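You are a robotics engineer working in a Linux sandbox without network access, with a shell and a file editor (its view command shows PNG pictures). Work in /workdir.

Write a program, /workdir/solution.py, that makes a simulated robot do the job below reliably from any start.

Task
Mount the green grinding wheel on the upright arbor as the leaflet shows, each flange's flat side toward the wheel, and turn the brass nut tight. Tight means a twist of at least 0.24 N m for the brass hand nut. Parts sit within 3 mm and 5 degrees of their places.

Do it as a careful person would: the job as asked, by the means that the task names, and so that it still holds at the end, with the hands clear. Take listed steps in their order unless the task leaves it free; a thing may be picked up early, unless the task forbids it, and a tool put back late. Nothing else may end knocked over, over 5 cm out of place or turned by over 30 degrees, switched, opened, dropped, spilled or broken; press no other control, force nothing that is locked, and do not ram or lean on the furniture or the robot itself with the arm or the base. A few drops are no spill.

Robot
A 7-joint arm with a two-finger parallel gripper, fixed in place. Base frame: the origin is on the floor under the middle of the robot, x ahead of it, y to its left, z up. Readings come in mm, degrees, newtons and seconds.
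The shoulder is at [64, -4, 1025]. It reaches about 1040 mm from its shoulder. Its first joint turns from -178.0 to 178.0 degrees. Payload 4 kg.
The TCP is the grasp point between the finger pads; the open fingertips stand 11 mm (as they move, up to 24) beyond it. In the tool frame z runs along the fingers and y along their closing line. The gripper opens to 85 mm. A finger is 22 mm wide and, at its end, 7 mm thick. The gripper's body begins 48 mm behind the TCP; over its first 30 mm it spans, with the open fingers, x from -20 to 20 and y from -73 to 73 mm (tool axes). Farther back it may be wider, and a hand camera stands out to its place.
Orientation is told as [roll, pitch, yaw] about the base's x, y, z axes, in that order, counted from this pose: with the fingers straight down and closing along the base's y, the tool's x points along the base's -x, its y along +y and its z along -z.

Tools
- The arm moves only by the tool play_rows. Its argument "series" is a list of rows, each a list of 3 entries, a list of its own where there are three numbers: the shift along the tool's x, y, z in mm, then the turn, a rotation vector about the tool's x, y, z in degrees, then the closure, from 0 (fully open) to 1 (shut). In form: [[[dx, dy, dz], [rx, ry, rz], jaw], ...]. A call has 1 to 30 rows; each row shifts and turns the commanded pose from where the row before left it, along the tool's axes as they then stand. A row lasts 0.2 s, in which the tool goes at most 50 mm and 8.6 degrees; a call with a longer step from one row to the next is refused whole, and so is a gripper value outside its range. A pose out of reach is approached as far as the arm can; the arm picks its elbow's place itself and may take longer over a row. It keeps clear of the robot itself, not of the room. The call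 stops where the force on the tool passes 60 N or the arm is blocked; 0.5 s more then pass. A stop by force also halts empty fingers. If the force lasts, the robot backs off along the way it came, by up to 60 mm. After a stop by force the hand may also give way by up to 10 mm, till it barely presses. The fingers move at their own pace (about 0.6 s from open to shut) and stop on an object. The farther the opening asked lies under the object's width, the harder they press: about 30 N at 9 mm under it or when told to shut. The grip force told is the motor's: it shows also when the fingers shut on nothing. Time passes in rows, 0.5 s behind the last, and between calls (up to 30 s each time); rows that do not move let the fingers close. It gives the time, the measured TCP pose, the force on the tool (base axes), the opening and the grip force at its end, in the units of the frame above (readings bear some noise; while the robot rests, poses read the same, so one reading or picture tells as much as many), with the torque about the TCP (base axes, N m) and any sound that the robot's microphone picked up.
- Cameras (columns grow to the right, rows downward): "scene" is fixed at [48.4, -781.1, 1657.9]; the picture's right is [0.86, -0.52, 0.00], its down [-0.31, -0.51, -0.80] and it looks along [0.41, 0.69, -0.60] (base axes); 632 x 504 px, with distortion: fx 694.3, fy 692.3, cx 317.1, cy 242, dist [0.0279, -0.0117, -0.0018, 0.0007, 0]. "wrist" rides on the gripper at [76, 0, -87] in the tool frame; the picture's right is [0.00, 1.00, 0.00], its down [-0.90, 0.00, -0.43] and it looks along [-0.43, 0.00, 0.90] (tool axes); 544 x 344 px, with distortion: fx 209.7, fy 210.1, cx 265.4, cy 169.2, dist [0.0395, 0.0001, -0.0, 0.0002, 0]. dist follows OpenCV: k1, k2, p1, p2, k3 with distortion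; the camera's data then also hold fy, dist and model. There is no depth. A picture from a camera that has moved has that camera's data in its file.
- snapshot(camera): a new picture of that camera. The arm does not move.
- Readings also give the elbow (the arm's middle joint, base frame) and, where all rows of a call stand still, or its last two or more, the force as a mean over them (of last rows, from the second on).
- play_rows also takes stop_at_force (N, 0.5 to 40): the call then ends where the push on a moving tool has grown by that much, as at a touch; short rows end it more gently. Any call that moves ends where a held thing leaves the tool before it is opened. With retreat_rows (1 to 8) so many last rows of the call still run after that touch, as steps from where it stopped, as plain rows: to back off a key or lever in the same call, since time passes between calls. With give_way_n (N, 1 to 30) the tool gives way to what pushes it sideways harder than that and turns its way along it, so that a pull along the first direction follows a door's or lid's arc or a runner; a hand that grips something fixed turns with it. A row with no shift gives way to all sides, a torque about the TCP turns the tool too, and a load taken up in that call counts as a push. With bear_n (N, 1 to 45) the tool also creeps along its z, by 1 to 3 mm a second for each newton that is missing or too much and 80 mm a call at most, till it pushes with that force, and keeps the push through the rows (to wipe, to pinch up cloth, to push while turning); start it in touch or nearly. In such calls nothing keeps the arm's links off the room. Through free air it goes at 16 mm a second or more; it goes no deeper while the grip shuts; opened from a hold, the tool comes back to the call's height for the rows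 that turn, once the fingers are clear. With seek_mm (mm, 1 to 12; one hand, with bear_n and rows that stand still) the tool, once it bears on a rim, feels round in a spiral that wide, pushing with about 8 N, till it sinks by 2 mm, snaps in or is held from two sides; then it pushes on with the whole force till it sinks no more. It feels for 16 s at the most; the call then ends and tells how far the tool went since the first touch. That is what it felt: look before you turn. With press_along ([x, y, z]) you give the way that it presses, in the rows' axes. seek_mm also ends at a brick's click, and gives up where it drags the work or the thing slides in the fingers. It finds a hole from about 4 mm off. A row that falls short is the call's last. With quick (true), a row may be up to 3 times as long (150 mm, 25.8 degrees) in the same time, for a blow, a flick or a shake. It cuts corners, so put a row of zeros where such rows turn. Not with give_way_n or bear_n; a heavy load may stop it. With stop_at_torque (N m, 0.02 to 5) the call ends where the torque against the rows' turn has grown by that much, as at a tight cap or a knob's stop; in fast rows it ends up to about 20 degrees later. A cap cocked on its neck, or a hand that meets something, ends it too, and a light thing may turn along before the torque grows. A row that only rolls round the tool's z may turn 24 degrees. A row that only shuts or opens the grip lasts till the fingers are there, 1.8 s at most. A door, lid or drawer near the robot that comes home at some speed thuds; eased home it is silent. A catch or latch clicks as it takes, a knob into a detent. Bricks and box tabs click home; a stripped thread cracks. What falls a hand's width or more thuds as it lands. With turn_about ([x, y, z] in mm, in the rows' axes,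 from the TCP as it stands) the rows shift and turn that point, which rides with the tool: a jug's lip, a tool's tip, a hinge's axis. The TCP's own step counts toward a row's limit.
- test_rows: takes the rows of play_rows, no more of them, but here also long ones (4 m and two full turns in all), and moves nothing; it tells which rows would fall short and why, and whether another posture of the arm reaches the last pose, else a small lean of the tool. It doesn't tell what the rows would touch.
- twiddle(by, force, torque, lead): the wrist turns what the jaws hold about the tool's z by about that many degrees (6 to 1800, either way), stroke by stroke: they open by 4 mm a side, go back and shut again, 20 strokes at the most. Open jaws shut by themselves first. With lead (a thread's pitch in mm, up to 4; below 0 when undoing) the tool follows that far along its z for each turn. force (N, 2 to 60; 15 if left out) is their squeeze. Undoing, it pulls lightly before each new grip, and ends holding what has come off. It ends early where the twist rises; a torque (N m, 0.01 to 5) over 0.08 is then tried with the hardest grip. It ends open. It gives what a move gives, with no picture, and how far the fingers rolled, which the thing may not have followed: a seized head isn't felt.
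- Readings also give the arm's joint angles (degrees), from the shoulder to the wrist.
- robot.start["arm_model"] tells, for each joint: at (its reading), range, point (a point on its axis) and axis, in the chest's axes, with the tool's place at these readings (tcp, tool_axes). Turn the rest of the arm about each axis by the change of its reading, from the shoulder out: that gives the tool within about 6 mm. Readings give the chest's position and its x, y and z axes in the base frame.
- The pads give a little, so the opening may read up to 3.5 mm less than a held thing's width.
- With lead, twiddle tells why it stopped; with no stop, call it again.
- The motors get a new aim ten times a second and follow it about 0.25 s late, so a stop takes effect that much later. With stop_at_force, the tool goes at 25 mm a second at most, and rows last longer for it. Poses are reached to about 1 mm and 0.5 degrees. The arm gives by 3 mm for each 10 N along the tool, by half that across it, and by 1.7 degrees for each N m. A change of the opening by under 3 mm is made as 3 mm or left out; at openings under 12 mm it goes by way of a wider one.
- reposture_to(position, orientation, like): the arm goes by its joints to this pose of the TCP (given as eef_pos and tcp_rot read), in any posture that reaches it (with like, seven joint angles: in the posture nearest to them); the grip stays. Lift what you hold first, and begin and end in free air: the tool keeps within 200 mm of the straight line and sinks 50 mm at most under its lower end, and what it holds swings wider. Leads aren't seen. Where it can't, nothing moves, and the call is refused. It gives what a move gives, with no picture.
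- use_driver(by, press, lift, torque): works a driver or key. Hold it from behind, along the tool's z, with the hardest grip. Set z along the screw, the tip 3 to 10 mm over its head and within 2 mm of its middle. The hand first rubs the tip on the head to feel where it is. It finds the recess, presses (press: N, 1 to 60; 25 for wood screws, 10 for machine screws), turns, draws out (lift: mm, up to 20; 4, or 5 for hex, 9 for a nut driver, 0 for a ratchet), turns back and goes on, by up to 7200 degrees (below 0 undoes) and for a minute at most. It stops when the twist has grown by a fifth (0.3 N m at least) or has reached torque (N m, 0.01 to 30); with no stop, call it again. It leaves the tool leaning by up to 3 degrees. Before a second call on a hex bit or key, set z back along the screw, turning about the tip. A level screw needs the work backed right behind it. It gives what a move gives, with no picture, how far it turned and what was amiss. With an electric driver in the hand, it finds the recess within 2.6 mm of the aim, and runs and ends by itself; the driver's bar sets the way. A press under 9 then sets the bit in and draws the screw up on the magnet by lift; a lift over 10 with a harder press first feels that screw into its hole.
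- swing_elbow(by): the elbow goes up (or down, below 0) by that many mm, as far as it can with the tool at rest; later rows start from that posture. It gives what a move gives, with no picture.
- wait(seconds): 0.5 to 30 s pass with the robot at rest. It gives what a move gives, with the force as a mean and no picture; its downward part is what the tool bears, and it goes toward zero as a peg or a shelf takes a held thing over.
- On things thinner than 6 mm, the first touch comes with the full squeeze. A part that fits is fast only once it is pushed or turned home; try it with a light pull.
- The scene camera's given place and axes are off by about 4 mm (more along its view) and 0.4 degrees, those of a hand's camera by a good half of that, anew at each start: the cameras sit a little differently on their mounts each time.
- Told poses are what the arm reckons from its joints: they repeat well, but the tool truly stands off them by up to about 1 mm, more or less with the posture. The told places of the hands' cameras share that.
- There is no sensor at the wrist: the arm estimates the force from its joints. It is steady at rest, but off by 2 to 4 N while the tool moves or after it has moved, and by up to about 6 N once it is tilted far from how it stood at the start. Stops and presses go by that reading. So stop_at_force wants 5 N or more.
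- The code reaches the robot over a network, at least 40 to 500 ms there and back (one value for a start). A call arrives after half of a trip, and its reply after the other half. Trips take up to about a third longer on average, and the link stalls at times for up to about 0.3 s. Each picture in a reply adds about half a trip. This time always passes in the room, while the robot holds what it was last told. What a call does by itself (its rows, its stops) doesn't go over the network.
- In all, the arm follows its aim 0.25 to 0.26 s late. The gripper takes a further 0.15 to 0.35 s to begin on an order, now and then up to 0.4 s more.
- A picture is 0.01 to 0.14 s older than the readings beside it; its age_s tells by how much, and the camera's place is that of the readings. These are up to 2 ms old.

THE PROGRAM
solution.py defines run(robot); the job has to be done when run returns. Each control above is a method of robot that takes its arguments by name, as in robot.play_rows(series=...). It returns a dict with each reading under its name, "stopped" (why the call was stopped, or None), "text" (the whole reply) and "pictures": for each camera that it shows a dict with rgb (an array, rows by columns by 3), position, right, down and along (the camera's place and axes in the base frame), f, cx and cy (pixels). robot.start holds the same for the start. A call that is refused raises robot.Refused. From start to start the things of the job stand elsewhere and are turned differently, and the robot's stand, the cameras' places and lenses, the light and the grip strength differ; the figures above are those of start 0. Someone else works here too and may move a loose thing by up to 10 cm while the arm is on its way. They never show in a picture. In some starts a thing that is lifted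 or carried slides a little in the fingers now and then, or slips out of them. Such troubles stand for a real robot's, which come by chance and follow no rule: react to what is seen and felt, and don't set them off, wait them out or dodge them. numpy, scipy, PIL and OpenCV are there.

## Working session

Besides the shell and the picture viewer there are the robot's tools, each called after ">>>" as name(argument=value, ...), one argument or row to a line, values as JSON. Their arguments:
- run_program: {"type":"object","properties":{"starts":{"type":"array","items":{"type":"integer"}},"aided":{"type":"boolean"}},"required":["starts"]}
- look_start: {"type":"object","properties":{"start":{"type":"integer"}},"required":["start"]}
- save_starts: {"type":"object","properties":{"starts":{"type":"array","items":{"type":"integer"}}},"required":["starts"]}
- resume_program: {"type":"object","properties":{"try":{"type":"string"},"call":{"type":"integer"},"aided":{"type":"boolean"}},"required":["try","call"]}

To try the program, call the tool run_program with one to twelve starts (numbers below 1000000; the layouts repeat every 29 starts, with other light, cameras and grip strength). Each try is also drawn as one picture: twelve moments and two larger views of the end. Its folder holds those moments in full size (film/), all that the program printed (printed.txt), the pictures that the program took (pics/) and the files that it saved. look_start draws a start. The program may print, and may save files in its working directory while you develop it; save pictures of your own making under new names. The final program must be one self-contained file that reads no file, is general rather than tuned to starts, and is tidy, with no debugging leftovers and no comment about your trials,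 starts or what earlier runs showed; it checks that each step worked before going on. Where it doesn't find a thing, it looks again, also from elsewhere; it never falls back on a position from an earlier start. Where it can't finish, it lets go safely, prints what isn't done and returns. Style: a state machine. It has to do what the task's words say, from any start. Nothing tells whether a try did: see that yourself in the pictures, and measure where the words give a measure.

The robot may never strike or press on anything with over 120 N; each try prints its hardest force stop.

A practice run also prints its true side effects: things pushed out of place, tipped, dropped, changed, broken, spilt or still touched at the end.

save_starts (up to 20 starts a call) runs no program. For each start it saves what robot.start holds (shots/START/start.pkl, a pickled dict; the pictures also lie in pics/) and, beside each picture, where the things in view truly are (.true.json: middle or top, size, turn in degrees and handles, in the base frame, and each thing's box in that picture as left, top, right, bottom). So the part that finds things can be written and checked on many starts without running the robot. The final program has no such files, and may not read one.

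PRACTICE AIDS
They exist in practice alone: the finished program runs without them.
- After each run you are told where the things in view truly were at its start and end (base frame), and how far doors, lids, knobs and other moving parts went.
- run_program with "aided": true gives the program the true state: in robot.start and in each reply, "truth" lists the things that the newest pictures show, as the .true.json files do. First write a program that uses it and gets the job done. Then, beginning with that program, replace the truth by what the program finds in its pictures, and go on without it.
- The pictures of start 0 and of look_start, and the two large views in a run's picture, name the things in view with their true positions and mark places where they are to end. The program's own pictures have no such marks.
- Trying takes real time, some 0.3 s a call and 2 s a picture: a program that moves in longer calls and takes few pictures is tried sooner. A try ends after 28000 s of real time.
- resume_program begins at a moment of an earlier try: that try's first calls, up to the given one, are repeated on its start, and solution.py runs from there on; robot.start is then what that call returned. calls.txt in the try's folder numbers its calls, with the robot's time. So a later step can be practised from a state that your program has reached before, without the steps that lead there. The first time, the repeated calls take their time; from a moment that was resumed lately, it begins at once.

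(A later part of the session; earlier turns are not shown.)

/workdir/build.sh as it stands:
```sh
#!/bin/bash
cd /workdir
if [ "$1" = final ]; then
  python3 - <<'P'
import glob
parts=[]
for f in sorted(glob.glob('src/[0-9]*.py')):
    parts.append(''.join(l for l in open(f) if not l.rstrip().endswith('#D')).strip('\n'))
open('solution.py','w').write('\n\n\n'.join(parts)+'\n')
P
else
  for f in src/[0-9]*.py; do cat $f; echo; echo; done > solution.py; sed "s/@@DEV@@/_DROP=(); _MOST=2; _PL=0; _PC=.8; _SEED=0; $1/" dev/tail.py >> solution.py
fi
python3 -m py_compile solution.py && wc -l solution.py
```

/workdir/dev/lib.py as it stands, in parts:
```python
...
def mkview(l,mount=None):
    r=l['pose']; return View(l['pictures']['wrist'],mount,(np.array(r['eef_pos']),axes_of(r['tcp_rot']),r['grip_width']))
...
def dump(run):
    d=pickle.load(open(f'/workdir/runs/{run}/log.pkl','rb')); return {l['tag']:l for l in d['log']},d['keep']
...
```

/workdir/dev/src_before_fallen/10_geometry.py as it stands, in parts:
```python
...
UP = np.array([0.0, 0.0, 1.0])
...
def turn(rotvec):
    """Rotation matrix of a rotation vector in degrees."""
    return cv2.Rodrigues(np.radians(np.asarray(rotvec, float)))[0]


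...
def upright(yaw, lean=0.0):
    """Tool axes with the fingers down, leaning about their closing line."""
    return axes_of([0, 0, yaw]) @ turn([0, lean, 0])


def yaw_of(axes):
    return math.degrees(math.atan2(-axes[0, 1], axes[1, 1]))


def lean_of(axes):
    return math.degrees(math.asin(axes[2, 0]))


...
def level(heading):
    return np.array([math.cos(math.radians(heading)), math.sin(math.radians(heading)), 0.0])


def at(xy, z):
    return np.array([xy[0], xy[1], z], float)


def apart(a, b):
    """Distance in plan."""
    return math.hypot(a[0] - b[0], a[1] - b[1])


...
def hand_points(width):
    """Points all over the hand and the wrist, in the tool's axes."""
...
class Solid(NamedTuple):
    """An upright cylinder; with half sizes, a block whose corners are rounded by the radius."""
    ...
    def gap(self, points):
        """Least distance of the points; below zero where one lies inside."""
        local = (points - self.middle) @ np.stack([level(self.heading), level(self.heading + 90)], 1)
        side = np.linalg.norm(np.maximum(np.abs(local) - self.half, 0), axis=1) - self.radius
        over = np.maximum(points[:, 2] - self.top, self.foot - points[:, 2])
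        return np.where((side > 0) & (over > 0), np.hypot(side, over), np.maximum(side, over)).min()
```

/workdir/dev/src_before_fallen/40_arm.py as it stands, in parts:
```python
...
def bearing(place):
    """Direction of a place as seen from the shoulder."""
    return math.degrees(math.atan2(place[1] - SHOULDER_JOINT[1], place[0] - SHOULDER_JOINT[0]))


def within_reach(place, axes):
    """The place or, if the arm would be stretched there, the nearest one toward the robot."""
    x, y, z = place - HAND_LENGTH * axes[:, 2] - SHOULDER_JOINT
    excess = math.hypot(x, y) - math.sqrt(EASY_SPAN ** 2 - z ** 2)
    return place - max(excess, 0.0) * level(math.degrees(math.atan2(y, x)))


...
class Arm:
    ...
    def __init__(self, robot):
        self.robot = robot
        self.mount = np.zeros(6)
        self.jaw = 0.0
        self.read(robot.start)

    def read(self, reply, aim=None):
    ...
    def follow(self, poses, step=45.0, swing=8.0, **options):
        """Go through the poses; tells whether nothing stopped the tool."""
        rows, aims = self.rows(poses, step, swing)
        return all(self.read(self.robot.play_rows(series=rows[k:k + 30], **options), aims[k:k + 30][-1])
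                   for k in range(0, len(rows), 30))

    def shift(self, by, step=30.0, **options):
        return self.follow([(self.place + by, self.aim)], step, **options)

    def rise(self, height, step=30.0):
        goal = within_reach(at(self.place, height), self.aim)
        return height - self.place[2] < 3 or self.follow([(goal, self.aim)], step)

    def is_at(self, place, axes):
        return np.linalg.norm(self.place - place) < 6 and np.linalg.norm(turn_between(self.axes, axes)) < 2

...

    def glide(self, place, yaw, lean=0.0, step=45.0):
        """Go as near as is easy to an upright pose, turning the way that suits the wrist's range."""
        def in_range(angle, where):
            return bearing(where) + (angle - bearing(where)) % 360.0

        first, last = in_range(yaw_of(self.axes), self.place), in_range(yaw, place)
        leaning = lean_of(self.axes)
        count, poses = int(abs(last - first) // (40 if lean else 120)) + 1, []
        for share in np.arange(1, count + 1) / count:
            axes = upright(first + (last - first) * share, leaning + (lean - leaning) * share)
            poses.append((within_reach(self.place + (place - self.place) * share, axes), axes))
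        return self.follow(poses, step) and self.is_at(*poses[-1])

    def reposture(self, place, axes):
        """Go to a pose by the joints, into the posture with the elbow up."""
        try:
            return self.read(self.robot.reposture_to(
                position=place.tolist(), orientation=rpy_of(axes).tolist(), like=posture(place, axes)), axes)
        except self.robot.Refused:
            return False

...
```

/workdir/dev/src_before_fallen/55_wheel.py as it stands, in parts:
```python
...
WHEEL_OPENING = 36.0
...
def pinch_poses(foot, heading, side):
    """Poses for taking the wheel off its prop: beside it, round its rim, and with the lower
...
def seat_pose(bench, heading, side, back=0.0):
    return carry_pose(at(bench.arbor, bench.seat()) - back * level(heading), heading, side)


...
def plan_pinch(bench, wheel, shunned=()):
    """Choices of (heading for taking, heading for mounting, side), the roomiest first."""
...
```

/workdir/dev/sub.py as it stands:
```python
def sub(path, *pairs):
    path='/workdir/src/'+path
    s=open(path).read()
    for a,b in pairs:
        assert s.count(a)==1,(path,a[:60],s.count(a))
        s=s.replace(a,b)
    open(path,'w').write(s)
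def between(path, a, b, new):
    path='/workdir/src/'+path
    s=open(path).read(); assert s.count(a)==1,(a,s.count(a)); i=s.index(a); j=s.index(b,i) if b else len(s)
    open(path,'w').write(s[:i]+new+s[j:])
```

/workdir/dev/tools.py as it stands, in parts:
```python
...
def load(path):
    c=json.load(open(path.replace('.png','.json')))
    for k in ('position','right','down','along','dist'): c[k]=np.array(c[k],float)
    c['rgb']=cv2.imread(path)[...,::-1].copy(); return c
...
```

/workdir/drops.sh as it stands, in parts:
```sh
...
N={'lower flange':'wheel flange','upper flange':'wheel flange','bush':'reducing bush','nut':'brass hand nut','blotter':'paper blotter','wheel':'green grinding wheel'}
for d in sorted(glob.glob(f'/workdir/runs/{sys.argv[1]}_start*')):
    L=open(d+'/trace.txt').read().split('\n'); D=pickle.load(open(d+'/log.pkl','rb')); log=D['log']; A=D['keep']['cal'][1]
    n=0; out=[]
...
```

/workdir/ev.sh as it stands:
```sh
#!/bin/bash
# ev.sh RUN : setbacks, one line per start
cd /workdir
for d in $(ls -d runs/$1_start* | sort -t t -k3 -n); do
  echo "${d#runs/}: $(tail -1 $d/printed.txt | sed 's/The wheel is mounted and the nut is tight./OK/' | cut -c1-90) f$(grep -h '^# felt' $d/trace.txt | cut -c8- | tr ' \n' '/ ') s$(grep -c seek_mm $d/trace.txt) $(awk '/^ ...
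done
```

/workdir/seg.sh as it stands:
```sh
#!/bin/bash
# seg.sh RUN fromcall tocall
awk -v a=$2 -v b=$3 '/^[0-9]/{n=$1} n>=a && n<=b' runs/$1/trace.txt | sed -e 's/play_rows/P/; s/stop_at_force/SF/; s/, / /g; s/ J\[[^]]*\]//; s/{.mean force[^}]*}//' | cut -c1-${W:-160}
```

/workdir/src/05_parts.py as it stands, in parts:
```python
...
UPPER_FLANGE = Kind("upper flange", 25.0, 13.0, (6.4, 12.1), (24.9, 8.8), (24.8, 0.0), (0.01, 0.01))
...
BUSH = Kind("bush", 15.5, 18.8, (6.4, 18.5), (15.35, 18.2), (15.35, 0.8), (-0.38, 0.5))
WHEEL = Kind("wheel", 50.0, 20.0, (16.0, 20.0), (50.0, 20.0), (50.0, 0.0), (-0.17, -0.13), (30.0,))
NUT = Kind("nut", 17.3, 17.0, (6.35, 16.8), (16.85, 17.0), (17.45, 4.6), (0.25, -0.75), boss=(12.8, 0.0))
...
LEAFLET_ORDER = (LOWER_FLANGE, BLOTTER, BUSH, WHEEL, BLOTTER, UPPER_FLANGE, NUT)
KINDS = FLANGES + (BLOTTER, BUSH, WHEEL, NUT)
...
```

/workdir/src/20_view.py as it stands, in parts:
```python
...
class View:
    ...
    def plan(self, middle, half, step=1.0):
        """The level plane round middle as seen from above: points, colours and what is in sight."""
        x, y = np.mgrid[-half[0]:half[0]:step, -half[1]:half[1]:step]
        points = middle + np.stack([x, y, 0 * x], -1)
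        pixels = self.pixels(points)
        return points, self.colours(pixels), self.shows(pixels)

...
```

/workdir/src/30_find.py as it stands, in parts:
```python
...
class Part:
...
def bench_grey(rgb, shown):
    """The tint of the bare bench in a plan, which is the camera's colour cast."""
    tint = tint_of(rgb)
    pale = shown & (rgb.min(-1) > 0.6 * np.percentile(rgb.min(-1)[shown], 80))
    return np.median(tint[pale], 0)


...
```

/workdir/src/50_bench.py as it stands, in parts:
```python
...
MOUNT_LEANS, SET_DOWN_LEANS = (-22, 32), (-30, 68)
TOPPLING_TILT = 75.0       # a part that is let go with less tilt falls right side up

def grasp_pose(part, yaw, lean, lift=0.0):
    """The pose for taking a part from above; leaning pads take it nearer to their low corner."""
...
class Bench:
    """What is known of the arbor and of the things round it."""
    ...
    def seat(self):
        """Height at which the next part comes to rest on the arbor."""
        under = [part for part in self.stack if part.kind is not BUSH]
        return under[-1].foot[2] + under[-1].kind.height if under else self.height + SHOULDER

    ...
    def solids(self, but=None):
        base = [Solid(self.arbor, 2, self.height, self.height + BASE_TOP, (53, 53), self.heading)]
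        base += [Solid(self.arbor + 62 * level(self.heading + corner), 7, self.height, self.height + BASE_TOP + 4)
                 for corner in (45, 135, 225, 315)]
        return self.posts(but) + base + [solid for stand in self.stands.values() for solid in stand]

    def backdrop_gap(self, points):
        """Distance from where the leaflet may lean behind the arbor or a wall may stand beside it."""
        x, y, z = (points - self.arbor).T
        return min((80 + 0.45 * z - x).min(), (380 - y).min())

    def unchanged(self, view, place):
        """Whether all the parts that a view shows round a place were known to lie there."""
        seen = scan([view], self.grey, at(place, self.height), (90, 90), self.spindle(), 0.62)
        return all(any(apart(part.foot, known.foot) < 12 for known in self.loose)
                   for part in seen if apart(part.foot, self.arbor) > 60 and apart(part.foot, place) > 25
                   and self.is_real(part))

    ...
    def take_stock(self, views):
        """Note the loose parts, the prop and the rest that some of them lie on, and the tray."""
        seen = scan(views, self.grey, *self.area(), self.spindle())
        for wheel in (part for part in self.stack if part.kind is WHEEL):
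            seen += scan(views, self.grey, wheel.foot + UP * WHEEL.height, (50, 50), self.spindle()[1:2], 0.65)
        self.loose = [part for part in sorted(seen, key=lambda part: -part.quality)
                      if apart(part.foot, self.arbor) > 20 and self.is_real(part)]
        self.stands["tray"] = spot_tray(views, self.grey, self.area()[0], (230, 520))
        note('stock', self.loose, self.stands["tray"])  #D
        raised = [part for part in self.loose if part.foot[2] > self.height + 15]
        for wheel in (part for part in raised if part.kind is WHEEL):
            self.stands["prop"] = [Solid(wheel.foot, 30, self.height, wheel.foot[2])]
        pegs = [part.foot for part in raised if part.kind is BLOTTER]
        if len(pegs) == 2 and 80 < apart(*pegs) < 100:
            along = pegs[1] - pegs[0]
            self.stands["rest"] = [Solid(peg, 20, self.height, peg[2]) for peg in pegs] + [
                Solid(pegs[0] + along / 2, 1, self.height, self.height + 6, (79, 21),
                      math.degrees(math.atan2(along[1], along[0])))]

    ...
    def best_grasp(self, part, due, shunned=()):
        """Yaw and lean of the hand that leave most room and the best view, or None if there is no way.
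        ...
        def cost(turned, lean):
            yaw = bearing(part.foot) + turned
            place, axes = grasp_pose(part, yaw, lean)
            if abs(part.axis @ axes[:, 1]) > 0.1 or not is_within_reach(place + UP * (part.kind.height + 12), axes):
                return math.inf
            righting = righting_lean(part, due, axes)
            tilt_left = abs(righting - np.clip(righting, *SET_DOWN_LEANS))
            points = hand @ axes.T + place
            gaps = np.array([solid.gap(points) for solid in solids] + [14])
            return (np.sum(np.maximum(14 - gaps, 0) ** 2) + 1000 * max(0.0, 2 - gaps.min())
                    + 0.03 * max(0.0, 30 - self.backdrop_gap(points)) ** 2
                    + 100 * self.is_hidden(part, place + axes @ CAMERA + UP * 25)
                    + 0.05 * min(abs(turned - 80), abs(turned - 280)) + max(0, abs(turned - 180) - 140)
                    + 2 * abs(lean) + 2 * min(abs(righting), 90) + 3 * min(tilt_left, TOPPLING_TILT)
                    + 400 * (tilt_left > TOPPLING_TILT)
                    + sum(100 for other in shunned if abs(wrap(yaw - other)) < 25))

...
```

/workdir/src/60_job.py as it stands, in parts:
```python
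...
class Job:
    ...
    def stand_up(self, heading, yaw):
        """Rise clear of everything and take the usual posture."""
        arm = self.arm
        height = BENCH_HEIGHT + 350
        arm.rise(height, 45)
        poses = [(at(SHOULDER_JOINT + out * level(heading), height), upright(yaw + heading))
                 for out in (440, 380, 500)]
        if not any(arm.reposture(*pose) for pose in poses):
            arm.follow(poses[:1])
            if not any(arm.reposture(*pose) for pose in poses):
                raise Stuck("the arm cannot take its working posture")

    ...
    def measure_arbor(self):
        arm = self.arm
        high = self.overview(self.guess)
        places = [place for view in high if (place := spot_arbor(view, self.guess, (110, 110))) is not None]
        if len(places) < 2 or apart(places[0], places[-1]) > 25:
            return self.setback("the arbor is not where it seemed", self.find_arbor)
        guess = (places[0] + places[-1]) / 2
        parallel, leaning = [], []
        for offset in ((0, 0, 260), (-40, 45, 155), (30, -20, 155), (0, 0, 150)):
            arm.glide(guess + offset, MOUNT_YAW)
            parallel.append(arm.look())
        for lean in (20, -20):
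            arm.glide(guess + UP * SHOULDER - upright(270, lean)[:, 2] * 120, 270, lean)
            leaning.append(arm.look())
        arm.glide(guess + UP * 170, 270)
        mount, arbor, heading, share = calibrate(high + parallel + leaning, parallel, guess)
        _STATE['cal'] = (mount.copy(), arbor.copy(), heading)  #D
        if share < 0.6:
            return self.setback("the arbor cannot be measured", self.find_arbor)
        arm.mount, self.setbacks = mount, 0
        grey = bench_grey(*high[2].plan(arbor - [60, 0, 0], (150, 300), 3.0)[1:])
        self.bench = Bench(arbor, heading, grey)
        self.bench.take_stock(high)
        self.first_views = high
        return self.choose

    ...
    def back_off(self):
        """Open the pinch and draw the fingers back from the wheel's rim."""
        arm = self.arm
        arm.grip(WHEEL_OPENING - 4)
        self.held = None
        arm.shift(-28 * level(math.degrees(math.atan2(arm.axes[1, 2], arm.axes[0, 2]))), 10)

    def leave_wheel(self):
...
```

>>> run_program(
  starts=[75,76,77,78,79,80,81,82,83,84,85,86],
  aided=true,
)

```text
start 75: the program ran to its end; ended at 708 s after 212 calls; force stops 0; side effects: none; picture: runs/027_start75/film.png
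truly, at the start (base frame, mm): wheel flange middle [684.0, 270.0, 746.0], turned -107.0 degrees; paper blotter middle [550.0, 77.0, 758.0], turned -85.0 degrees; reducing bush middle [488.0, -166.0, 749.0], turned 108.0 degrees; green grinding wheel middle [598.0, -122.0, 780.0], turned -90.0 degrees; paper blotter middle [557.0, -13.0, 758.0], turned -85.0 degrees; wheel flange middle [550.0, 242.0, 747.0], turned 5.0 degrees; brass hand nut middle [670.0, -29.0, 748.0], turned 25.0 degrees; round wooden prop middle [598.0, -122.0, 755.0], turned -90.0 degrees; blotter rest middle [554.0, 32.0, 751.0], turned -85.0 degrees; orange scrap tray middle [620.0, -275.0, 755.0], turned 0.0 degrees
truly, at the end (base frame, mm): paper blotter middle [685.0, 81.0, 824.0], turned -89.0 degrees; green grinding wheel middle [686.0, 80.0, 814.0], turned -91.0 degrees; wheel flange middle [685.0, 80.0, 831.0], turned -9.0 degrees; brass hand nut middle [685.0, 80.0, 846.0], turned 26.0 degrees; blotter rest middle [553.0, 32.0, 751.0], turned -85.0 degrees; round wooden prop middle [598.0, -122.0, 755.0], turned -90.0 degrees; arbor leaflet middle [885.0, -17.0, 873.0], turned -83.0 degrees
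The wheel is mounted and the nut is tight.

start 76: the program ran to its end; ended at 678 s after 224 calls; force stops 0; side effects: none; picture: runs/027_start76/film.png
truly, at the start (base frame, mm): wheel flange middle [520.0, 454.0, 746.0], turned -77.0 degrees; paper blotter middle [607.0, 324.0, 758.0], turned -103.0 degrees; reducing bush middle [610.0, 146.0, 749.0], turned 159.0 degrees; green grinding wheel middle [596.0, 2.0, 780.0], turned -95.0 degrees; paper blotter middle [586.0, 236.0, 758.0], turned -103.0 degrees; wheel flange middle [676.0, 435.0, 747.0], turned -130.0 degrees; brass hand nut middle [694.0, 74.0, 748.0], turned 169.0 degrees; round wooden prop middle [596.0, 2.0, 755.0], turned -95.0 degrees; blotter rest middle [596.0, 280.0, 751.0], turned -103.0 degrees; orange scrap tray middle [620.0, -125.0, 755.0], turned 0.0 degrees
truly, at the end (base frame, mm): paper blotter middle [685.0, 230.0, 824.0], turned -88.0 degrees; green grinding wheel middle [686.0, 230.0, 814.0], turned 13.0 degrees; wheel flange middle [685.0, 230.0, 831.0], turned -121.0 degrees; brass hand nut middle [685.0, 230.0, 846.0], turned 150.0 degrees; blotter rest middle [596.0, 280.0, 751.0], turned -103.0 degrees; round wooden prop middle [596.0, 2.0, 755.0], turned -95.0 degrees; arbor leaflet middle [912.0, 220.0, 873.0], turned -89.0 degrees
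The wheel is mounted and the nut is tight.

start 77: the program ran to its end; ended at 585 s after 197 calls; force stops 0; side effects: none; picture: runs/027_start77/film.png
truly, at the start (base frame, mm): wheel flange middle [610.0, 353.0, 746.0], turned -108.0 degrees; paper blotter middle [624.0, 210.0, 758.0], turned -88.0 degrees; reducing bush middle [618.0, -113.0, 749.0], turned -78.0 degrees; green grinding wheel middle [655.0, -20.0, 780.0], turned -97.0 degrees; paper blotter middle [627.0, 120.0, 758.0], turned -88.0 degrees; wheel flange middle [712.0, 260.0, 747.0], turned 153.0 degrees; brass hand nut middle [507.0, 130.0, 748.0], turned -18.0 degrees; round wooden prop middle [655.0, -20.0, 755.0], turned -97.0 degrees; orange scrap tray middle [670.0, -225.0, 755.0], turned 0.0 degrees
truly, at the end (base frame, mm): paper blotter middle [735.0, 130.0, 824.0], turned -96.0 degrees; green grinding wheel middle [736.0, 130.0, 814.0], turned -97.0 degrees; wheel flange middle [735.0, 130.0, 831.0], turned 145.0 degrees; brass hand nut middle [735.0, 130.0, 846.0], turned -42.0 degrees; blotter rest middle [626.0, 165.0, 751.0], turned -88.0 degrees; round wooden prop middle [655.0, -19.0, 755.0], turned -97.0 degrees; arbor leaflet middle [974.0, 90.0, 873.0], turned -82.0 degrees
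The wheel is mounted and the nut is tight.

start 78: the program ran to its end; ended at 573 s after 208 calls; force stops 0; side effects: none; picture: runs/027_start78/film.png
truly, at the start (base frame, mm): wheel flange middle [694.0, 349.0, 746.0], turned -77.0 degrees; paper blotter middle [577.0, 300.0, 758.0], turned -106.0 degrees; reducing bush middle [567.0, -25.0, 749.0], turned -116.0 degrees; green grinding wheel middle [688.0, -61.0, 780.0], turned -115.0 degrees; paper blotter middle [551.0, 214.0, 758.0], turned -106.0 degrees; wheel flange middle [745.0, 271.0, 747.0], turned 74.0 degrees; brass hand nut middle [508.0, -132.0, 748.0], turned 96.0 degrees
truly, at the end (base frame, mm): paper blotter middle [685.0, 130.0, 824.0], turned -92.0 degrees; green grinding wheel middle [686.0, 130.0, 814.0], turned -106.0 degrees; wheel flange middle [685.0, 130.0, 831.0], turned 166.0 degrees; brass hand nut middle [685.0, 130.0, 846.0], turned 97.0 degrees; blotter rest middle [564.0, 257.0, 751.0], turned -106.0 degrees; round wooden prop middle [688.0, -61.0, 755.0], turned -115.0 degrees
The wheel is mounted and the nut is tight.

start 79: the program ran to its end; ended at 748 s after 247 calls; force stops 0; side effects: none; picture: runs/027_start79/film.png
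truly, at the start (base frame, mm): wheel flange middle [635.0, 480.0, 746.0], turned -101.0 degrees; paper blotter middle [496.0, 323.0, 758.0], turned -94.0 degrees; reducing bush middle [611.0, -17.0, 749.0], turned 97.0 degrees; green grinding wheel middle [544.0, 7.0, 780.0], turned -83.0 degrees; paper blotter middle [490.0, 233.0, 758.0], turned -94.0 degrees; wheel flange middle [598.0, 329.0, 747.0], turned 70.0 degrees; brass hand nut middle [646.0, 103.0, 748.0], turned 36.0 degrees; blotter rest middle [493.0, 278.0, 751.0], turned -94.0 degrees; round wooden prop middle [544.0, 7.0, 755.0], turned -83.0 degrees
truly, at the end (base frame, mm): paper blotter middle [635.0, 230.0, 824.0], turned 8.0 degrees; green grinding wheel middle [636.0, 230.0, 814.0], turned -68.0 degrees; wheel flange middle [635.0, 230.0, 831.0], turned -144.0 degrees; brass hand nut middle [635.0, 230.0, 846.0], turned 32.0 degrees; blotter rest middle [468.0, 284.0, 751.0], turned -95.0 degrees; round wooden prop middle [544.0, 7.0, 755.0], turned -83.0 degrees; arbor leaflet middle [873.0, 297.0, 873.0], turned -70.0 degrees
The wheel is mounted and the nut is tight.

start 80: the program ran to its end; ended at 607 s after 215 calls; force stops 0; side effects: none; picture: runs/027_start80/film.png
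truly, at the start (base frame, mm): wheel flange middle [591.0, 435.0, 746.0], turned -100.0 degrees; paper blotter middle [457.0, 237.0, 758.0], turned -88.0 degrees; reducing bush middle [583.0, 289.0, 749.0], turned -126.0 degrees; green grinding wheel middle [543.0, 16.0, 780.0], turned -65.0 degrees; paper blotter middle [460.0, 147.0, 758.0], turned -88.0 degrees; wheel flange middle [612.0, 358.0, 747.0], turned -159.0 degrees; brass hand nut middle [526.0, 377.0, 748.0], turned 8.0 degrees; round wooden prop middle [543.0, 16.0, 755.0], turned -65.0 degrees; orange scrap tray middle [570.0, -175.0, 755.0], turned 0.0 degrees; blotter rest middle [459.0, 192.0, 751.0], turned -88.0 degrees
truly, at the end (base frame, mm): paper blotter middle [635.0, 180.0, 824.0], turned -89.0 degrees; green grinding wheel middle [635.0, 180.0, 814.0], turned -65.0 degrees; wheel flange middle [635.0, 179.0, 831.0], turned 180.0 degrees; brass hand nut middle [635.0, 180.0, 846.0], turned -38.0 degrees; blotter rest middle [459.0, 192.0, 751.0], turned -88.0 degrees; round wooden prop middle [544.0, 17.0, 755.0], turned -65.0 degrees; arbor leaflet middle [813.0, 196.0, 873.0], turned -79.0 degrees
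The wheel is mounted and the nut is tight.

start 81: the program ran to its end; ended at 645 s after 209 calls; force stops 0; side effects: none; picture: runs/027_start81/film.png
truly, at the start (base frame, mm): wheel flange middle [584.0, 250.0, 746.0], turned -94.0 degrees; paper blotter middle [538.0, 10.0, 758.0], turned -97.0 degrees; reducing bush middle [620.0, -68.0, 749.0], turned -162.0 degrees; green grinding wheel middle [680.0, -175.0, 780.0], turned -106.0 degrees; paper blotter middle [527.0, -79.0, 758.0], turned -97.0 degrees; wheel flange middle [748.0, 170.0, 747.0], turned 74.0 degrees; brass hand nut middle [541.0, -206.0, 748.0], turned 171.0 degrees; blotter rest middle [533.0, -34.0, 751.0], turned -97.0 degrees
truly, at the end (base frame, mm): paper blotter middle [686.0, 30.0, 824.0], turned -91.0 degrees; green grinding wheel middle [686.0, 30.0, 814.0], turned -98.0 degrees; wheel flange middle [685.0, 30.0, 831.0], turned 178.0 degrees; brass hand nut middle [685.0, 30.0, 846.0], turned -179.0 degrees; blotter rest middle [533.0, -34.0, 751.0], turned -97.0 degrees; round wooden prop middle [680.0, -176.0, 755.0], turned -106.0 degrees
The wheel is mounted and the nut is tight.

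start 82: the program ran to its end; ended at 684 s after 239 calls; force stops 0; side effects: none; picture: runs/027_start82/film.png
truly, at the start (base frame, mm): wheel flange middle [536.0, 342.0, 746.0], turned -124.0 degrees; paper blotter middle [491.0, 196.0, 758.0], turned -97.0 degrees; reducing bush middle [678.0, 87.0, 749.0], turned -24.0 degrees; green grinding wheel middle [445.0, -74.0, 780.0], turned -97.0 degrees; paper blotter middle [481.0, 107.0, 758.0], turned -97.0 degrees; wheel flange middle [434.0, 334.0, 747.0], turned -169.0 degrees; brass hand nut middle [680.0, -64.0, 748.0], turned -44.0 degrees; blotter rest middle [486.0, 151.0, 751.0], turned -97.0 degrees; round wooden prop middle [445.0, -74.0, 755.0], turned -97.0 degrees
truly, at the end (base frame, mm): paper blotter middle [586.0, 80.0, 824.0], turned -89.0 degrees; green grinding wheel middle [586.0, 80.0, 814.0], turned -97.0 degrees; wheel flange middle [585.0, 80.0, 831.0], turned 74.0 degrees; brass hand nut middle [585.0, 80.0, 846.0], turned 14.0 degrees; blotter rest middle [486.0, 151.0, 751.0], turned -97.0 degrees; round wooden prop middle [446.0, -74.0, 755.0], turned -97.0 degrees; arbor leaflet middle [818.0, 181.0, 873.0], turned -90.0 degrees
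The wheel is mounted and the nut is tight.

start 83: the program ran to its end; ended at 610 s after 208 calls; force stops 0; side effects: none; picture: runs/027_start83/film.png
truly, at the start (base frame, mm): wheel flange middle [500.0, 277.0, 746.0], turned -72.0 degrees; paper blotter middle [463.0, 97.0, 758.0], turned -97.0 degrees; reducing bush middle [651.0, 147.0, 749.0], turned -141.0 degrees; green grinding wheel middle [566.0, -181.0, 780.0], turned -56.0 degrees; paper blotter middle [452.0, 8.0, 758.0], turned -97.0 degrees; wheel flange middle [665.0, 230.0, 747.0], turned -78.0 degrees; brass hand nut middle [618.0, -59.0, 748.0], turned 42.0 degrees; blotter rest middle [457.0, 52.0, 751.0], turned -97.0 degrees
truly, at the end (base frame, mm): paper blotter middle [635.0, 29.0, 824.0], turned -89.0 degrees; green grinding wheel middle [635.0, 31.0, 814.0], turned -52.0 degrees; wheel flange middle [635.0, 30.0, 831.0], turned 39.0 degrees; brass hand nut middle [635.0, 30.0, 846.0], turned 27.0 degrees; blotter rest middle [457.0, 52.0, 751.0], turned -97.0 degrees; round wooden prop middle [566.0, -181.0, 755.0], turned -56.0 degrees
The wheel is mounted and the nut is tight.

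start 84: the program ran to its end; ended at 814 s after 255 calls; force stops 0; side effects: none; picture: runs/027_start84/film.png
truly, at the start (base frame, mm): 
truly, at the end (base frame, mm): paper blotter middle [585.0, 129.0, 824.0], turned 90.0 degrees; green grinding wheel middle [586.0, 130.0, 814.0], turned -61.0 degrees; wheel flange middle [585.0, 130.0, 831.0], turned 113.0 degrees; brass hand nut middle [585.0, 130.0, 846.0], turned -167.0 degrees; blotter rest middle [438.0, 141.0, 751.0], turned -65.0 degrees; round wooden prop middle [583.0, -34.0, 755.0], turned -65.0 degrees; arbor leaflet middle [815.0, 86.0, 873.0], turned -99.0 degrees
The wheel is mounted and the nut is tight.

start 85: the program ran to its end; ended at 699 s after 222 calls; force stops 0; side effects: none; picture: runs/027_start85/film.png
truly, at the start (base frame, mm): wheel flange middle [514.0, 377.0, 746.0], turned -102.0 degrees; paper blotter middle [454.0, 246.0, 758.0], turned -70.0 degrees; reducing bush middle [491.0, -21.0, 749.0], turned 2.0 degrees; green grinding wheel middle [549.0, -52.0, 780.0], turned -89.0 degrees; paper blotter middle [485.0, 162.0, 758.0], turned -70.0 degrees; wheel flange middle [552.0, 489.0, 747.0], turned -164.0 degrees; brass hand nut middle [614.0, 348.0, 748.0], turned 36.0 degrees; blotter rest middle [470.0, 204.0, 751.0], turned -70.0 degrees
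truly, at the end (base frame, mm): paper blotter middle [635.0, 180.0, 824.0], turned -88.0 degrees; green grinding wheel middle [636.0, 180.0, 814.0], turned -90.0 degrees; wheel flange middle [635.0, 180.0, 831.0], turned 147.0 degrees; brass hand nut middle [635.0, 180.0, 846.0], turned 147.0 degrees; blotter rest middle [470.0, 204.0, 751.0], turned -70.0 degrees; round wooden prop middle [550.0, -52.0, 755.0], turned -89.0 degrees; arbor leaflet middle [812.0, 131.0, 873.0], turned -93.0 degrees
The wheel is mounted and the nut is tight.

start 86: the program ran to its end; ended at 594 s after 193 calls; force stops 0; side effects: none; picture: runs/027_start86/film.png
truly, at the start (base frame, mm): wheel flange middle [540.0, 359.0, 746.0], turned -112.0 degrees; paper blotter middle [510.0, 273.0, 758.0], turned -93.0 degrees; reducing bush middle [425.0, 214.0, 749.0], turned -117.0 degrees; green grinding wheel middle [538.0, 28.0, 780.0], turned -108.0 degrees; paper blotter middle [506.0, 183.0, 758.0], turned -93.0 degrees; wheel flange middle [497.0, 442.0, 747.0], turned 156.0 degrees; brass hand nut middle [692.0, 325.0, 748.0], turned 106.0 degrees; blotter rest middle [508.0, 228.0, 751.0], turned -93.0 degrees
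truly, at the end (base frame, mm): paper blotter middle [635.0, 180.0, 824.0], turned -94.0 degrees; green grinding wheel middle [635.0, 180.0, 814.0], turned -107.0 degrees; wheel flange middle [635.0, 180.0, 831.0], turned 125.0 degrees; brass hand nut middle [635.0, 180.0, 846.0], turned 176.0 degrees; blotter rest middle [508.0, 228.0, 751.0], turned -93.0 degrees; round wooden prop middle [539.0, 28.0, 755.0], turned -108.0 degrees
The wheel is mounted and the nut is tight.
```

```bash
cd /workdir; W=330 ./ev.sh 027; cat > moved.sh <<'E'
#!/bin/bash
# moved.sh RUN : when the stands moved
cd /workdir; python3 - $1 <<'P'
import pickle,glob,sys,numpy as np
for d in sorted(glob.glob(f'runs/{sys.argv[1]}_start*')):
    D=pickle.load(open(d+'/log.pkl','rb')); last={}; out=[]
    for e in D['log']:
        for t in e.get('truth',[]):
            n=t['name']
            if any(k in n for k in('tray','rest','prop','leaflet')):
                if n in last and np.linalg.norm(np.subtract(t['centre'],last[n][0]))>2.5: out.append(f"{n.split()[-1]} {np.subtract(t['centre'],last[n][0])[:2]} {last[n][1]}-{e['tag']} {e['state']}")
                last[n]=(t['centre'],e['tag'])
    if out: print(d[5:],'; '.join(out))
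P
E
chmod +x moved.sh; for r in 019 020 021 027; do ./moved.sh $r; done; grep "^# plan" runs/027_start79/trace.txt
```

```text
027_start75: OK f2/5  s0 [29 lower flange has been moved]
027_start76: OK f4/4  s0 [33 lower flange has slipped][37 lower flange is not on the arbor]
027_start77: OK f2/4  s0 
027_start78: OK f2/7  s0 
027_start79: OK f4/4  s0 [33 lower flange has slipped][37 lower flange is not on the arbor][133 things have been moved][192 nut has been moved]
027_start80: OK f3/4  s0 [137 upper flange has slipped][142 upper flange is not on the arbor]
027_start81: OK f5/4  s0 [29 lower flange has been moved]
027_start82: OK f5/4  s0 [32 lower flange has slipped][37 lower flange is not on the arbor][162 upper flange has slipped][166 upper flange is not on the arbor]
027_start83: OK f4/4  s0 
027_start84: OK f2/4  s0 [136 upper flange has been moved][151 upper flange could not be gripped][166 upper flange could not be gripped][181 upper flange could not be gripped]
027_start85: OK f2/7  s0 [153 nut has been moved]
027_start86: OK f5/4  s0 
019_start32 leaflet [4. 0.] 137-147 inspect
027_start79 rest [-25.   6.] 119-131 inspect
# plan 116.87 -30 -15 -1
```

```bash
cd /workdir; W=200 ./seg.sh 027_start79 119 131 | grep -v -E "^# (tint|held|seated|arbor|gap)|snap|truth"; W=220 ./seg.sh 027_start84 136 200 | grep -E "^# (choice|grasp cost|again|SETB|lying)|stopped|truth wheel fl| P 2  t"
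```

```text
120 P 1  t261.8 p[583.0 245.8 842.1] r[-90.1 -0.2 75.0] F[1.0 2.0 -2.3] w20.1 g34.6 
121 P 1  t262.6 p[582.8 245.7 840.4] r[-90.1 -0.2 75.0] F[1.0 2.2 -2.0] w20.1 g35.4 
122 P 1  t263.4 p[581.8 244.3 838.6] r[-90.1 -0.2 75.0] F[0.6 2.4 -2.4] w20.1 g34.5 
123 P 1  t264.3 p[582.5 245.9 836.9] r[-90.1 -0.2 75.0] F[0.5 1.5 -2.3] w20.1 g34.7 
124 P 6 {'SF': 8} t265.7 p[581.5 246.4 829.5] r[-90.4 -0.2 74.6] F[-0.7 1.4 -2.7] w20.1 g34.4 {'stopped': "stopped in row 4: the force on the tool changed by as much as was asked; the commanded pose n
125 P 4 {'SF': 8} t267.1 p[581.5 246.3 813.7] r[-90.4 -0.2 74.9] F[-2.1 1.0 2.8] w20.1 g34.7 
# wheel gap -1.41
# STATE leave_wheel
126 P 2  t269.0 p[581.6 246.4 814.2] r[-90.1 -0.3 74.8] F[2.1 2.0 2.9] w31.6 g0.0 
127 P 3  t270.2 p[556.5 253.0 813.7] r[-89.9 -0.1 74.9] F[3.0 0.4 4.2] w31.6 g0.0 
128 P 7  t272.9 p[557.4 253.5 1087.8] r[-90.0 0.0 74.9] F[1.9 2.6 1.0] w31.6 g0.1 
129 reposture_to 0  t282.8 p[468.4 163.1 1089.0] r[-0.2 -0.1 111.8] F[0.7 0.6 -1.2] w31.6 g0.1 
# STATE inspect
130 P 6  t285.3 p[635.6 230.7 910.3] r[0.2 0.0 90.1] F[0.5 -0.1 -0.7] w85.3 g0.0 
# STATE choose
# STATE grasp
# grasp cost 1.50 52 0
# choice (88.49 0)
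    truth wheel flange [457.0 440.0 747.0] tilt 0
# again <upper flange [540.28 406.81 740.78] q0.00> [0.00 0.00 0.00]
# SETBACK the upper flange has been moved
# lying [458.36 435.29 741.61] <upper flange [457.40 437.29 737.53] q0.65> [0.00 -0.00 1.00] 0.66 5 5
# grasp cost 18.37 100 0
# choice (147.73 0)
# again <upper flange [457.39 437.57 740.89] q0.68> [-0.01 0.31 -0.73]
150 P 3 {'SF': 10} t350.7 p[456.7 437.4 904.0] r[-1.2 -0.3 147.6] F[-2.0 -4.4 0.8] w62.5 g0.2 {'stopped': "stopped in row 1: the force on the tool changed by as much as was asked; the commanded pose now lies on the row's
151 P 2  t351.8 p[456.6 437.1 904.3] r[-0.9 -0.3 147.6] F[-2.0 -4.6 1.2] w62.5 g0.4 
# SETBACK the upper flange could not be gripped
# lying [458.55 435.54 741.61] <upper flange [457.33 436.92 738.14] q0.66> [0.00 -0.00 1.00] 0.69 5 5
# grasp cost 24.17 132 0
# choice (179.72 0)
# again <upper flange [458.25 437.38 740.93] q0.75> [0.91 0.48 -0.68]
165 P 3 {'SF': 10} t405.1 p[458.8 435.3 906.3] r[-2.4 0.4 179.9] F[-0.9 -0.3 1.2] w61.9 g0.3 {'stopped': "stopped in row 1: the force on the tool changed by as much as was asked; the commanded pose now lies on the row's 
166 P 2  t406.2 p[458.9 434.9 906.0] r[-2.1 0.4 179.9] F[-1.0 0.1 0.7] w61.9 g0.1 
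# SETBACK the upper flange could not be gripped
# grasp cost 21.37 308 0
# choice (355.55 0)
# again <upper flange [458.73 440.25 741.41] q0.71> [0.75 5.17 -0.19]
180 P 3 {'SF': 10} t463.1 p[461.3 432.2 903.5] r[1.0 0.3 -4.5] F[-0.2 -0.6 0.9] w61.9 g0.0 {'stopped': "stopped in row 1: the force on the tool changed by as much as was asked; the commanded pose now lies on the row's li
181 P 2  t464.2 p[461.0 432.2 903.5] r[0.8 0.2 -4.5] F[-0.2 -0.7 0.6] w61.9 g0.0 
# SETBACK the upper flange could not be gripped
# lying [458.58 435.60 741.61] <upper flange [457.41 437.09 738.13] q0.67> [0.01 0.00 1.00] 0.67 5 5
# grasp cost 26.79 36 0
# choice (83.72 0)
# again <upper flange [457.23 438.73 741.61] q0.69> [-0.23 1.62 -0.00]
# again <upper flange [456.80 438.42 741.06] q0.85> [-0.42 -0.30 -0.55]
# again <upper flange [456.91 438.71 740.60] q0.75> [0.11 0.29 -0.46]
198 P 2  t524.1 p[457.9 438.4 764.6] r[-0.3 0.3 83.7] F[0.1 0.2 2.6] w49.7 g29.4 
```

```bash
cd /workdir; awk '/^[0-9]/{n=$1} (n>=147 && n<=152)||(n>=163&&n<=165)||(n>=178&&n<=180)||(n>=193&&n<=198)' runs/027_start84/trace.txt | grep play_rows | sed 's/play_rows//; s/{.stopped.*//; s/{.mean.*//' | cut -c1-170; python3 - <<'P'
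import pickle,cv2,numpy as np
D=pickle.load(open('runs/027_start84/log.pkl','rb')); print(D['keep']['cal'][1])
ims=[]
for e in D['log']:
    if e['tag']>136 and e['state']=='grasp' and e['tag']<200: print(e['tag'],e['pose']['elbow']); ims.append((e['pictures']['wrist']['rgb'][...,::-1]/255)**.6*255)
cv2.imwrite('pics/v.png',np.vstack([np.hstack(ims[:2]),np.hstack(ims[2:4])]).astype(np.uint8))
P
```

```text
148  12  t348.1 p[456.7, 436.0, 907.2] r[0.0, 0.2, 147.8] F[-2.7, -6.4, 1.4] w62.5 g0.1 J[40, 46, -15, 65, 12, 70, -87] 
150  3 {'stop_at_force': 10} t350.7 p[456.7, 437.4, 904.0] r[-1.2, -0.3, 147.6] F[-2.0, -4.4, 0.8] w62.5 g0.2 J[40, 45, -16, 67, 11, 68, -87] 
151  2  t351.8 p[456.6, 437.1, 904.3] r[-0.9, -0.3, 147.6] F[-2.0, -4.6, 1.2] w62.5 g0.4 J[40, 45, -16, 67, 11, 69, -87] 
152  1  t352.6 p[456.0, 436.5, 905.6] r[-0.4, -0.3, 147.5] F[-1.4, -4.9, -1.4] w61.9 g0.0 J[40, 45, -15, 66, 11, 70, -87] 
163  12  t402.4 p[458.4, 433.3, 908.4] r[-1.0, 0.1, 179.9] F[-0.9, -9.5, 1.5] w61.9 g0.0 J[34, 47, -28, 66, 21, 71, -61] 
165  3 {'stop_at_force': 10} t405.1 p[458.8, 435.3, 906.3] r[-2.4, 0.4, 179.9] F[-0.9, -0.3, 1.2] w61.9 g0.3 J[33, 46, -28, 68, 20, 68, -60] 
178  6  t460.4 p[461.1, 431.1, 904.9] r[-0.1, 0.3, -4.5] F[0.5, -8.1, 2.4] w61.9 g0.2 J[22, 59, -63, 64, 50, 83, 99] 
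180  3 {'stop_at_force': 10} t463.1 p[461.3, 432.2, 903.5] r[1.0, 0.3, -4.5] F[-0.2, -0.6, 0.9] w61.9 g0.0 J[22, 59, -63, 66, 50, 82, 99] 
193  12  t513.7 p[458.2, 436.9, 904.2] r[-0.2, 0.6, 83.6] F[-0.1, -1.7, 1.9] w61.9 g0.0 J[41, 46, -14, 65, 12, 71, -151] 
195  3 {'stop_at_force': 10} t520.3 p[457.1, 437.4, 790.9] r[-0.2, 0.3, 83.7] F[0.1, -0.7, 3.0] w61.9 g0.0 J[42, 53, -12, 72, 12, 56, -152] 
197  2 {'stop_at_force': 10} t522.6 p[456.5, 438.6, 763.9] r[-0.1, 0.3, 83.7] F[-0.3, 0.4, 2.1] w61.9 g0.1 J[42, 56, -13, 73, 14, 53, -153] 
198  2  t524.1 p[457.9, 438.4, 764.6] r[-0.3, 0.3, 83.7] F[0.1, 0.2, 2.6] w49.7 g29.4 J[42, 56, -13, 73, 14, 53, -153] 
[586.22946703 128.25148979 741.61395274]
149 [292.2, 189.1, 1320.9]
164 [317.0, 163.9, 1315.1]
179 [392.9, 127.0, 1247.9]
194 [291.9, 194.0, 1317.9]
196 [314.9, 220.9, 1277.0]
```

View /workdir/pics/v.png

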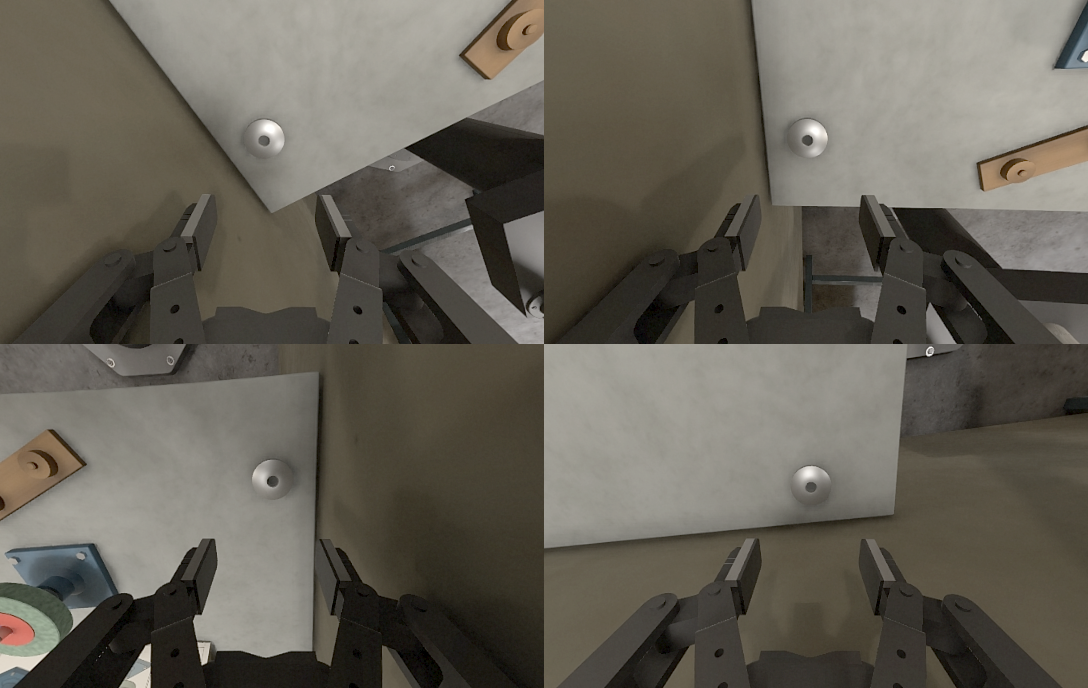

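```bash
cd /workdir/dev; python3 - <<'P'
from sub import *
between('40_arm.py', "    def glide(", "    def reposture(", '''    def glide(self, place, yaw, lean=0.0, step=45.0):
        """Go as near as is easy to an upright pose, turning the way that suits the wrist's range
        and only where there is room for that."""
        def in_range(angle, where):
            return bearing(where) + (angle - bearing(where)) % 360.0

        first, last = in_range(yaw_of(self.axes), self.place), in_range(yaw, place)
        start, end = np.minimum([self.place, place], self.turning_room)
        leaning = lean_of(self.axes)
        count = int(abs(last - first) // (40 if lean else 120)) + 1
        poses = [(start, self.aim)] if apart(start, self.place) else []
        for share in np.arange(1, count + 1) / count:
            axes = upright(first + (last - first) * share, leaning + (lean - leaning) * share)
            poses.append((within_reach(start + (end - start) * share, axes), axes))
        if apart(end, place):
            poses.append((within_reach(place, axes), axes))
        return self.follow(poses, step) and self.is_at(*poses[-1])

''')
sub('40_arm.py', ("        self.jaw = 0.0\n", "        self.jaw = 0.0\n        self.turning_room = np.full(3, np.inf)     # beyond this corner the hand must not turn\n"))
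sub('60_job.py', ("        arm.mount, self.setbacks = mount, 0\n", "        arm.mount, self.setbacks = mount, 0\n        arm.turning_room[1] = arbor[1] + WALL - 120\n"),
("        arm.rise(height, 45)\n        poses = [", "        arm.rise(height, 45)\n        if (arm.place > arm.turning_room).any():\n            arm.follow([(np.minimum(arm.place, arm.turning_room), arm.aim)])\n        poses = ["),
('''        """Open the pinch and draw the fingers back from the wheel's rim."""''', '''        """Open the pinch, raise the wrist a little and draw the fingers back from the wheel's rim."""'''),
("        arm.shift(-28 * level(math.degrees(math.atan2(arm.axes[1, 2], arm.axes[0, 2]))), 10)\n",
 """        heading = math.degrees(math.atan2(arm.axes[1, 2], arm.axes[0, 2]))
        axes = turn(4 * level(heading + 90)) @ arm.aim
        arm.follow([(arm.place, axes), (arm.place - 28 * level(heading), axes)], 10, 2)
"""))
sub('50_bench.py', ("TOPPLING_TILT = 75.0 ", "WALL = 368.0               # a wall may stand this far to the left of the arbor\nTOPPLING_TILT = 75.0 "))
between('50_bench.py', "    def backdrop_gap(", "    def unchanged(", '''    def wall_gap(self, points):
        return self.arbor[1] + WALL - points[:, 1].max()

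    def backdrop_gap(self, points):
        """Distance from the wall or from where the leaflet may lean behind the arbor."""
        x, _, z = (points - self.arbor).T
        return min((80 + 0.45 * z - x).min(), self.wall_gap(points) + 12)

''')
sub('50_bench.py', ("for solid in solids] + [14])", "for solid in solids] + [self.wall_gap(points) + 6])"))
P
cat > t_pl.py <<'P'
from lib import *
seen={}
for d in sorted(glob.glob('/workdir/runs/02[0167]_start*')+glob.glob('/workdir/runs/019_start*')):
    lay=int(d.split('start')[1])%29
    if lay in seen: continue
    log,keep=dump(d.split('/')[-1]); mount,arbor,heading=keep['cal']; seen[lay]=1
    ref=[mkview(l,mount) for l in log.values() if l['state']=='measure_arbor'][:5]
    b=Bench(arbor,heading,bench_grey(*ref[2].plan(arbor-[60,0,0],(150,300),3.0)[1:])); b.take_stock(ref)
    pickle.dump(dict(arbor=arbor,heading=heading,grey=b.grey,loose=[(p.kind.name,p.foot) for p in b.loose],stands={k:[tuple(s) for s in v] for k,v in b.stands.items()}),open(f'/workdir/dev/lay{lay}.pkl','wb'))
print(sorted(seen))
P
python3 t_pl.py; cat > t_pl2.py <<'P'
from lib import *
def bench(lay):
    D=pickle.load(open(f'/workdir/dev/lay{lay}.pkl','rb')); b=Bench(D['arbor'],D['heading'],D['grey'])
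    b.loose=[Part([k for k in KINDS if k.name==n][0],f,UP) for n,f in D['loose']]; b.stands={k:[Solid(*s) for s in v] for k,v in D['stands'].items()}; return b
def names(b):
    N={id(s):k for k,v in b.stands.items() for s in v}; return lambda s:N.get(id(s),'r%.0f'%s.radius)
if __name__=='__main__':
 for lay in range(29):
    if not os.path.exists(f'/workdir/dev/lay{lay}.pkl'): continue
    b=bench(lay); out=[]
    for k in LEAFLET_ORDER:
        p=[p for p in b.loose if p.kind is k][0]
        if k is WHEEL:
            a,c,side=next(plan_pinch(b,p)); hand=hand_points(WHEEL_OPENING); nm=names(b)
            for what,P,S in (('take',pinch_poses(p.foot,a,side),[s for s in b.solids(p) if apart(s.middle,p.foot)>10]),('mount',[seat_pose(b,c,side,x) for x in (0,28)],b.solids(p))):
                pts=np.vstack([hand@ax.T+pl for pl,ax in P]); out+=['%s %s %.0f'%(what,nm(s),s.gap(pts)) for s in S if s.gap(pts)<5]
                if b.wall_gap(pts)<8: out.append('%s wall %.0f'%(what,b.wall_gap(pts)))
            if out: out.append(str((a,c,side)))
        b.loose.remove(p); b.stack.append(Part(k,at(b.arbor,b.seat()),UP))
    if out: print(lay,out)
P
python3 t_pl2.py
```

```text
[0, 1, 2, 3, 4, 5, 8, 9, 10, 11, 12, 13, 14, 15, 16, 17, 18, 19, 20, 21, 22, 23, 24, 25, 26, 27, 28]
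0 ['mount rest 4', '(5, -45, -1)']
13 ['mount prop 2', '(35, 35, 1)']
21 ['mount rest 1', 'mount rest 2', '(-30, -15, -1)']
24 ['mount prop 2', '(35, 35, 1)']
28 ['mount prop 2', '(35, 35, -1)']
```

```bash
cd /workdir/dev; python3 - <<'P'
from sub import *
sub('50_bench.py', ("""[Solid(peg, 20, self.height, peg[2]) for peg in pegs] + [
""", """[Solid(peg, radius, self.height, peg[2] + rise) for peg in pegs
                                   for radius, rise in ((20, 0), (7, 5))] + [
"""))
P
cat > /tmp/fix.py <<'P'
import pickle,glob
for f in glob.glob('/workdir/dev/lay*.pkl'):
    D=pickle.load(open(f,'rb'))
    if len(D['stands'].get('rest',[]))==3: D['stands']['rest']+=[(s[0],7,s[2],s[3]+5,(0.,0.),0.) for s in D['stands']['rest'][:2]]
    pickle.dump(D,open(f,'wb'))
P
python3 /tmp/fix.py; python3 t_pl2.py; cat > t_wall.py <<'P'
from t_pl2 import *
b=bench(26)
for k,dy in ((UPPER_FLANGE,290),(UPPER_FLANGE,310),(UPPER_FLANGE,325),(UPPER_FLANGE,335),(NUT,340),(BUSH,340)):
    p=Part(k,b.arbor+[-128,dy,0],UP); c=b.best_grasp(p,k); print(k.name,dy,c, c and round(b.wall_gap((lambda pl,ax:hand_points(k.opening)@ax.T+pl)(*grasp_pose(p,*c)))))
P
python3 t_wall.py; cd ..; ./build.sh
```

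```text
0 ['mount rest 4', '(5, -45, -1)']
13 ['mount prop 2', '(35, 35, 1)']
21 ['mount rest 1', 'mount rest 2', '(-30, -15, -1)']
24 ['mount prop 2', '(35, 35, 1)']
28 ['mount prop 2', '(35, 35, -1)']
upper flange 290 (138.60676830992946, 0) 16
upper flange 310 (91.9387827577724, -10) 11
upper flange 325 (92.89477026033956, -20) 17
upper flange 335 (93.51244167548765, -20) 6
nut 340 (93.81554496251573, -30) 12
bush 340 (93.81554496251573, -30) 12
1704 solution.py
```

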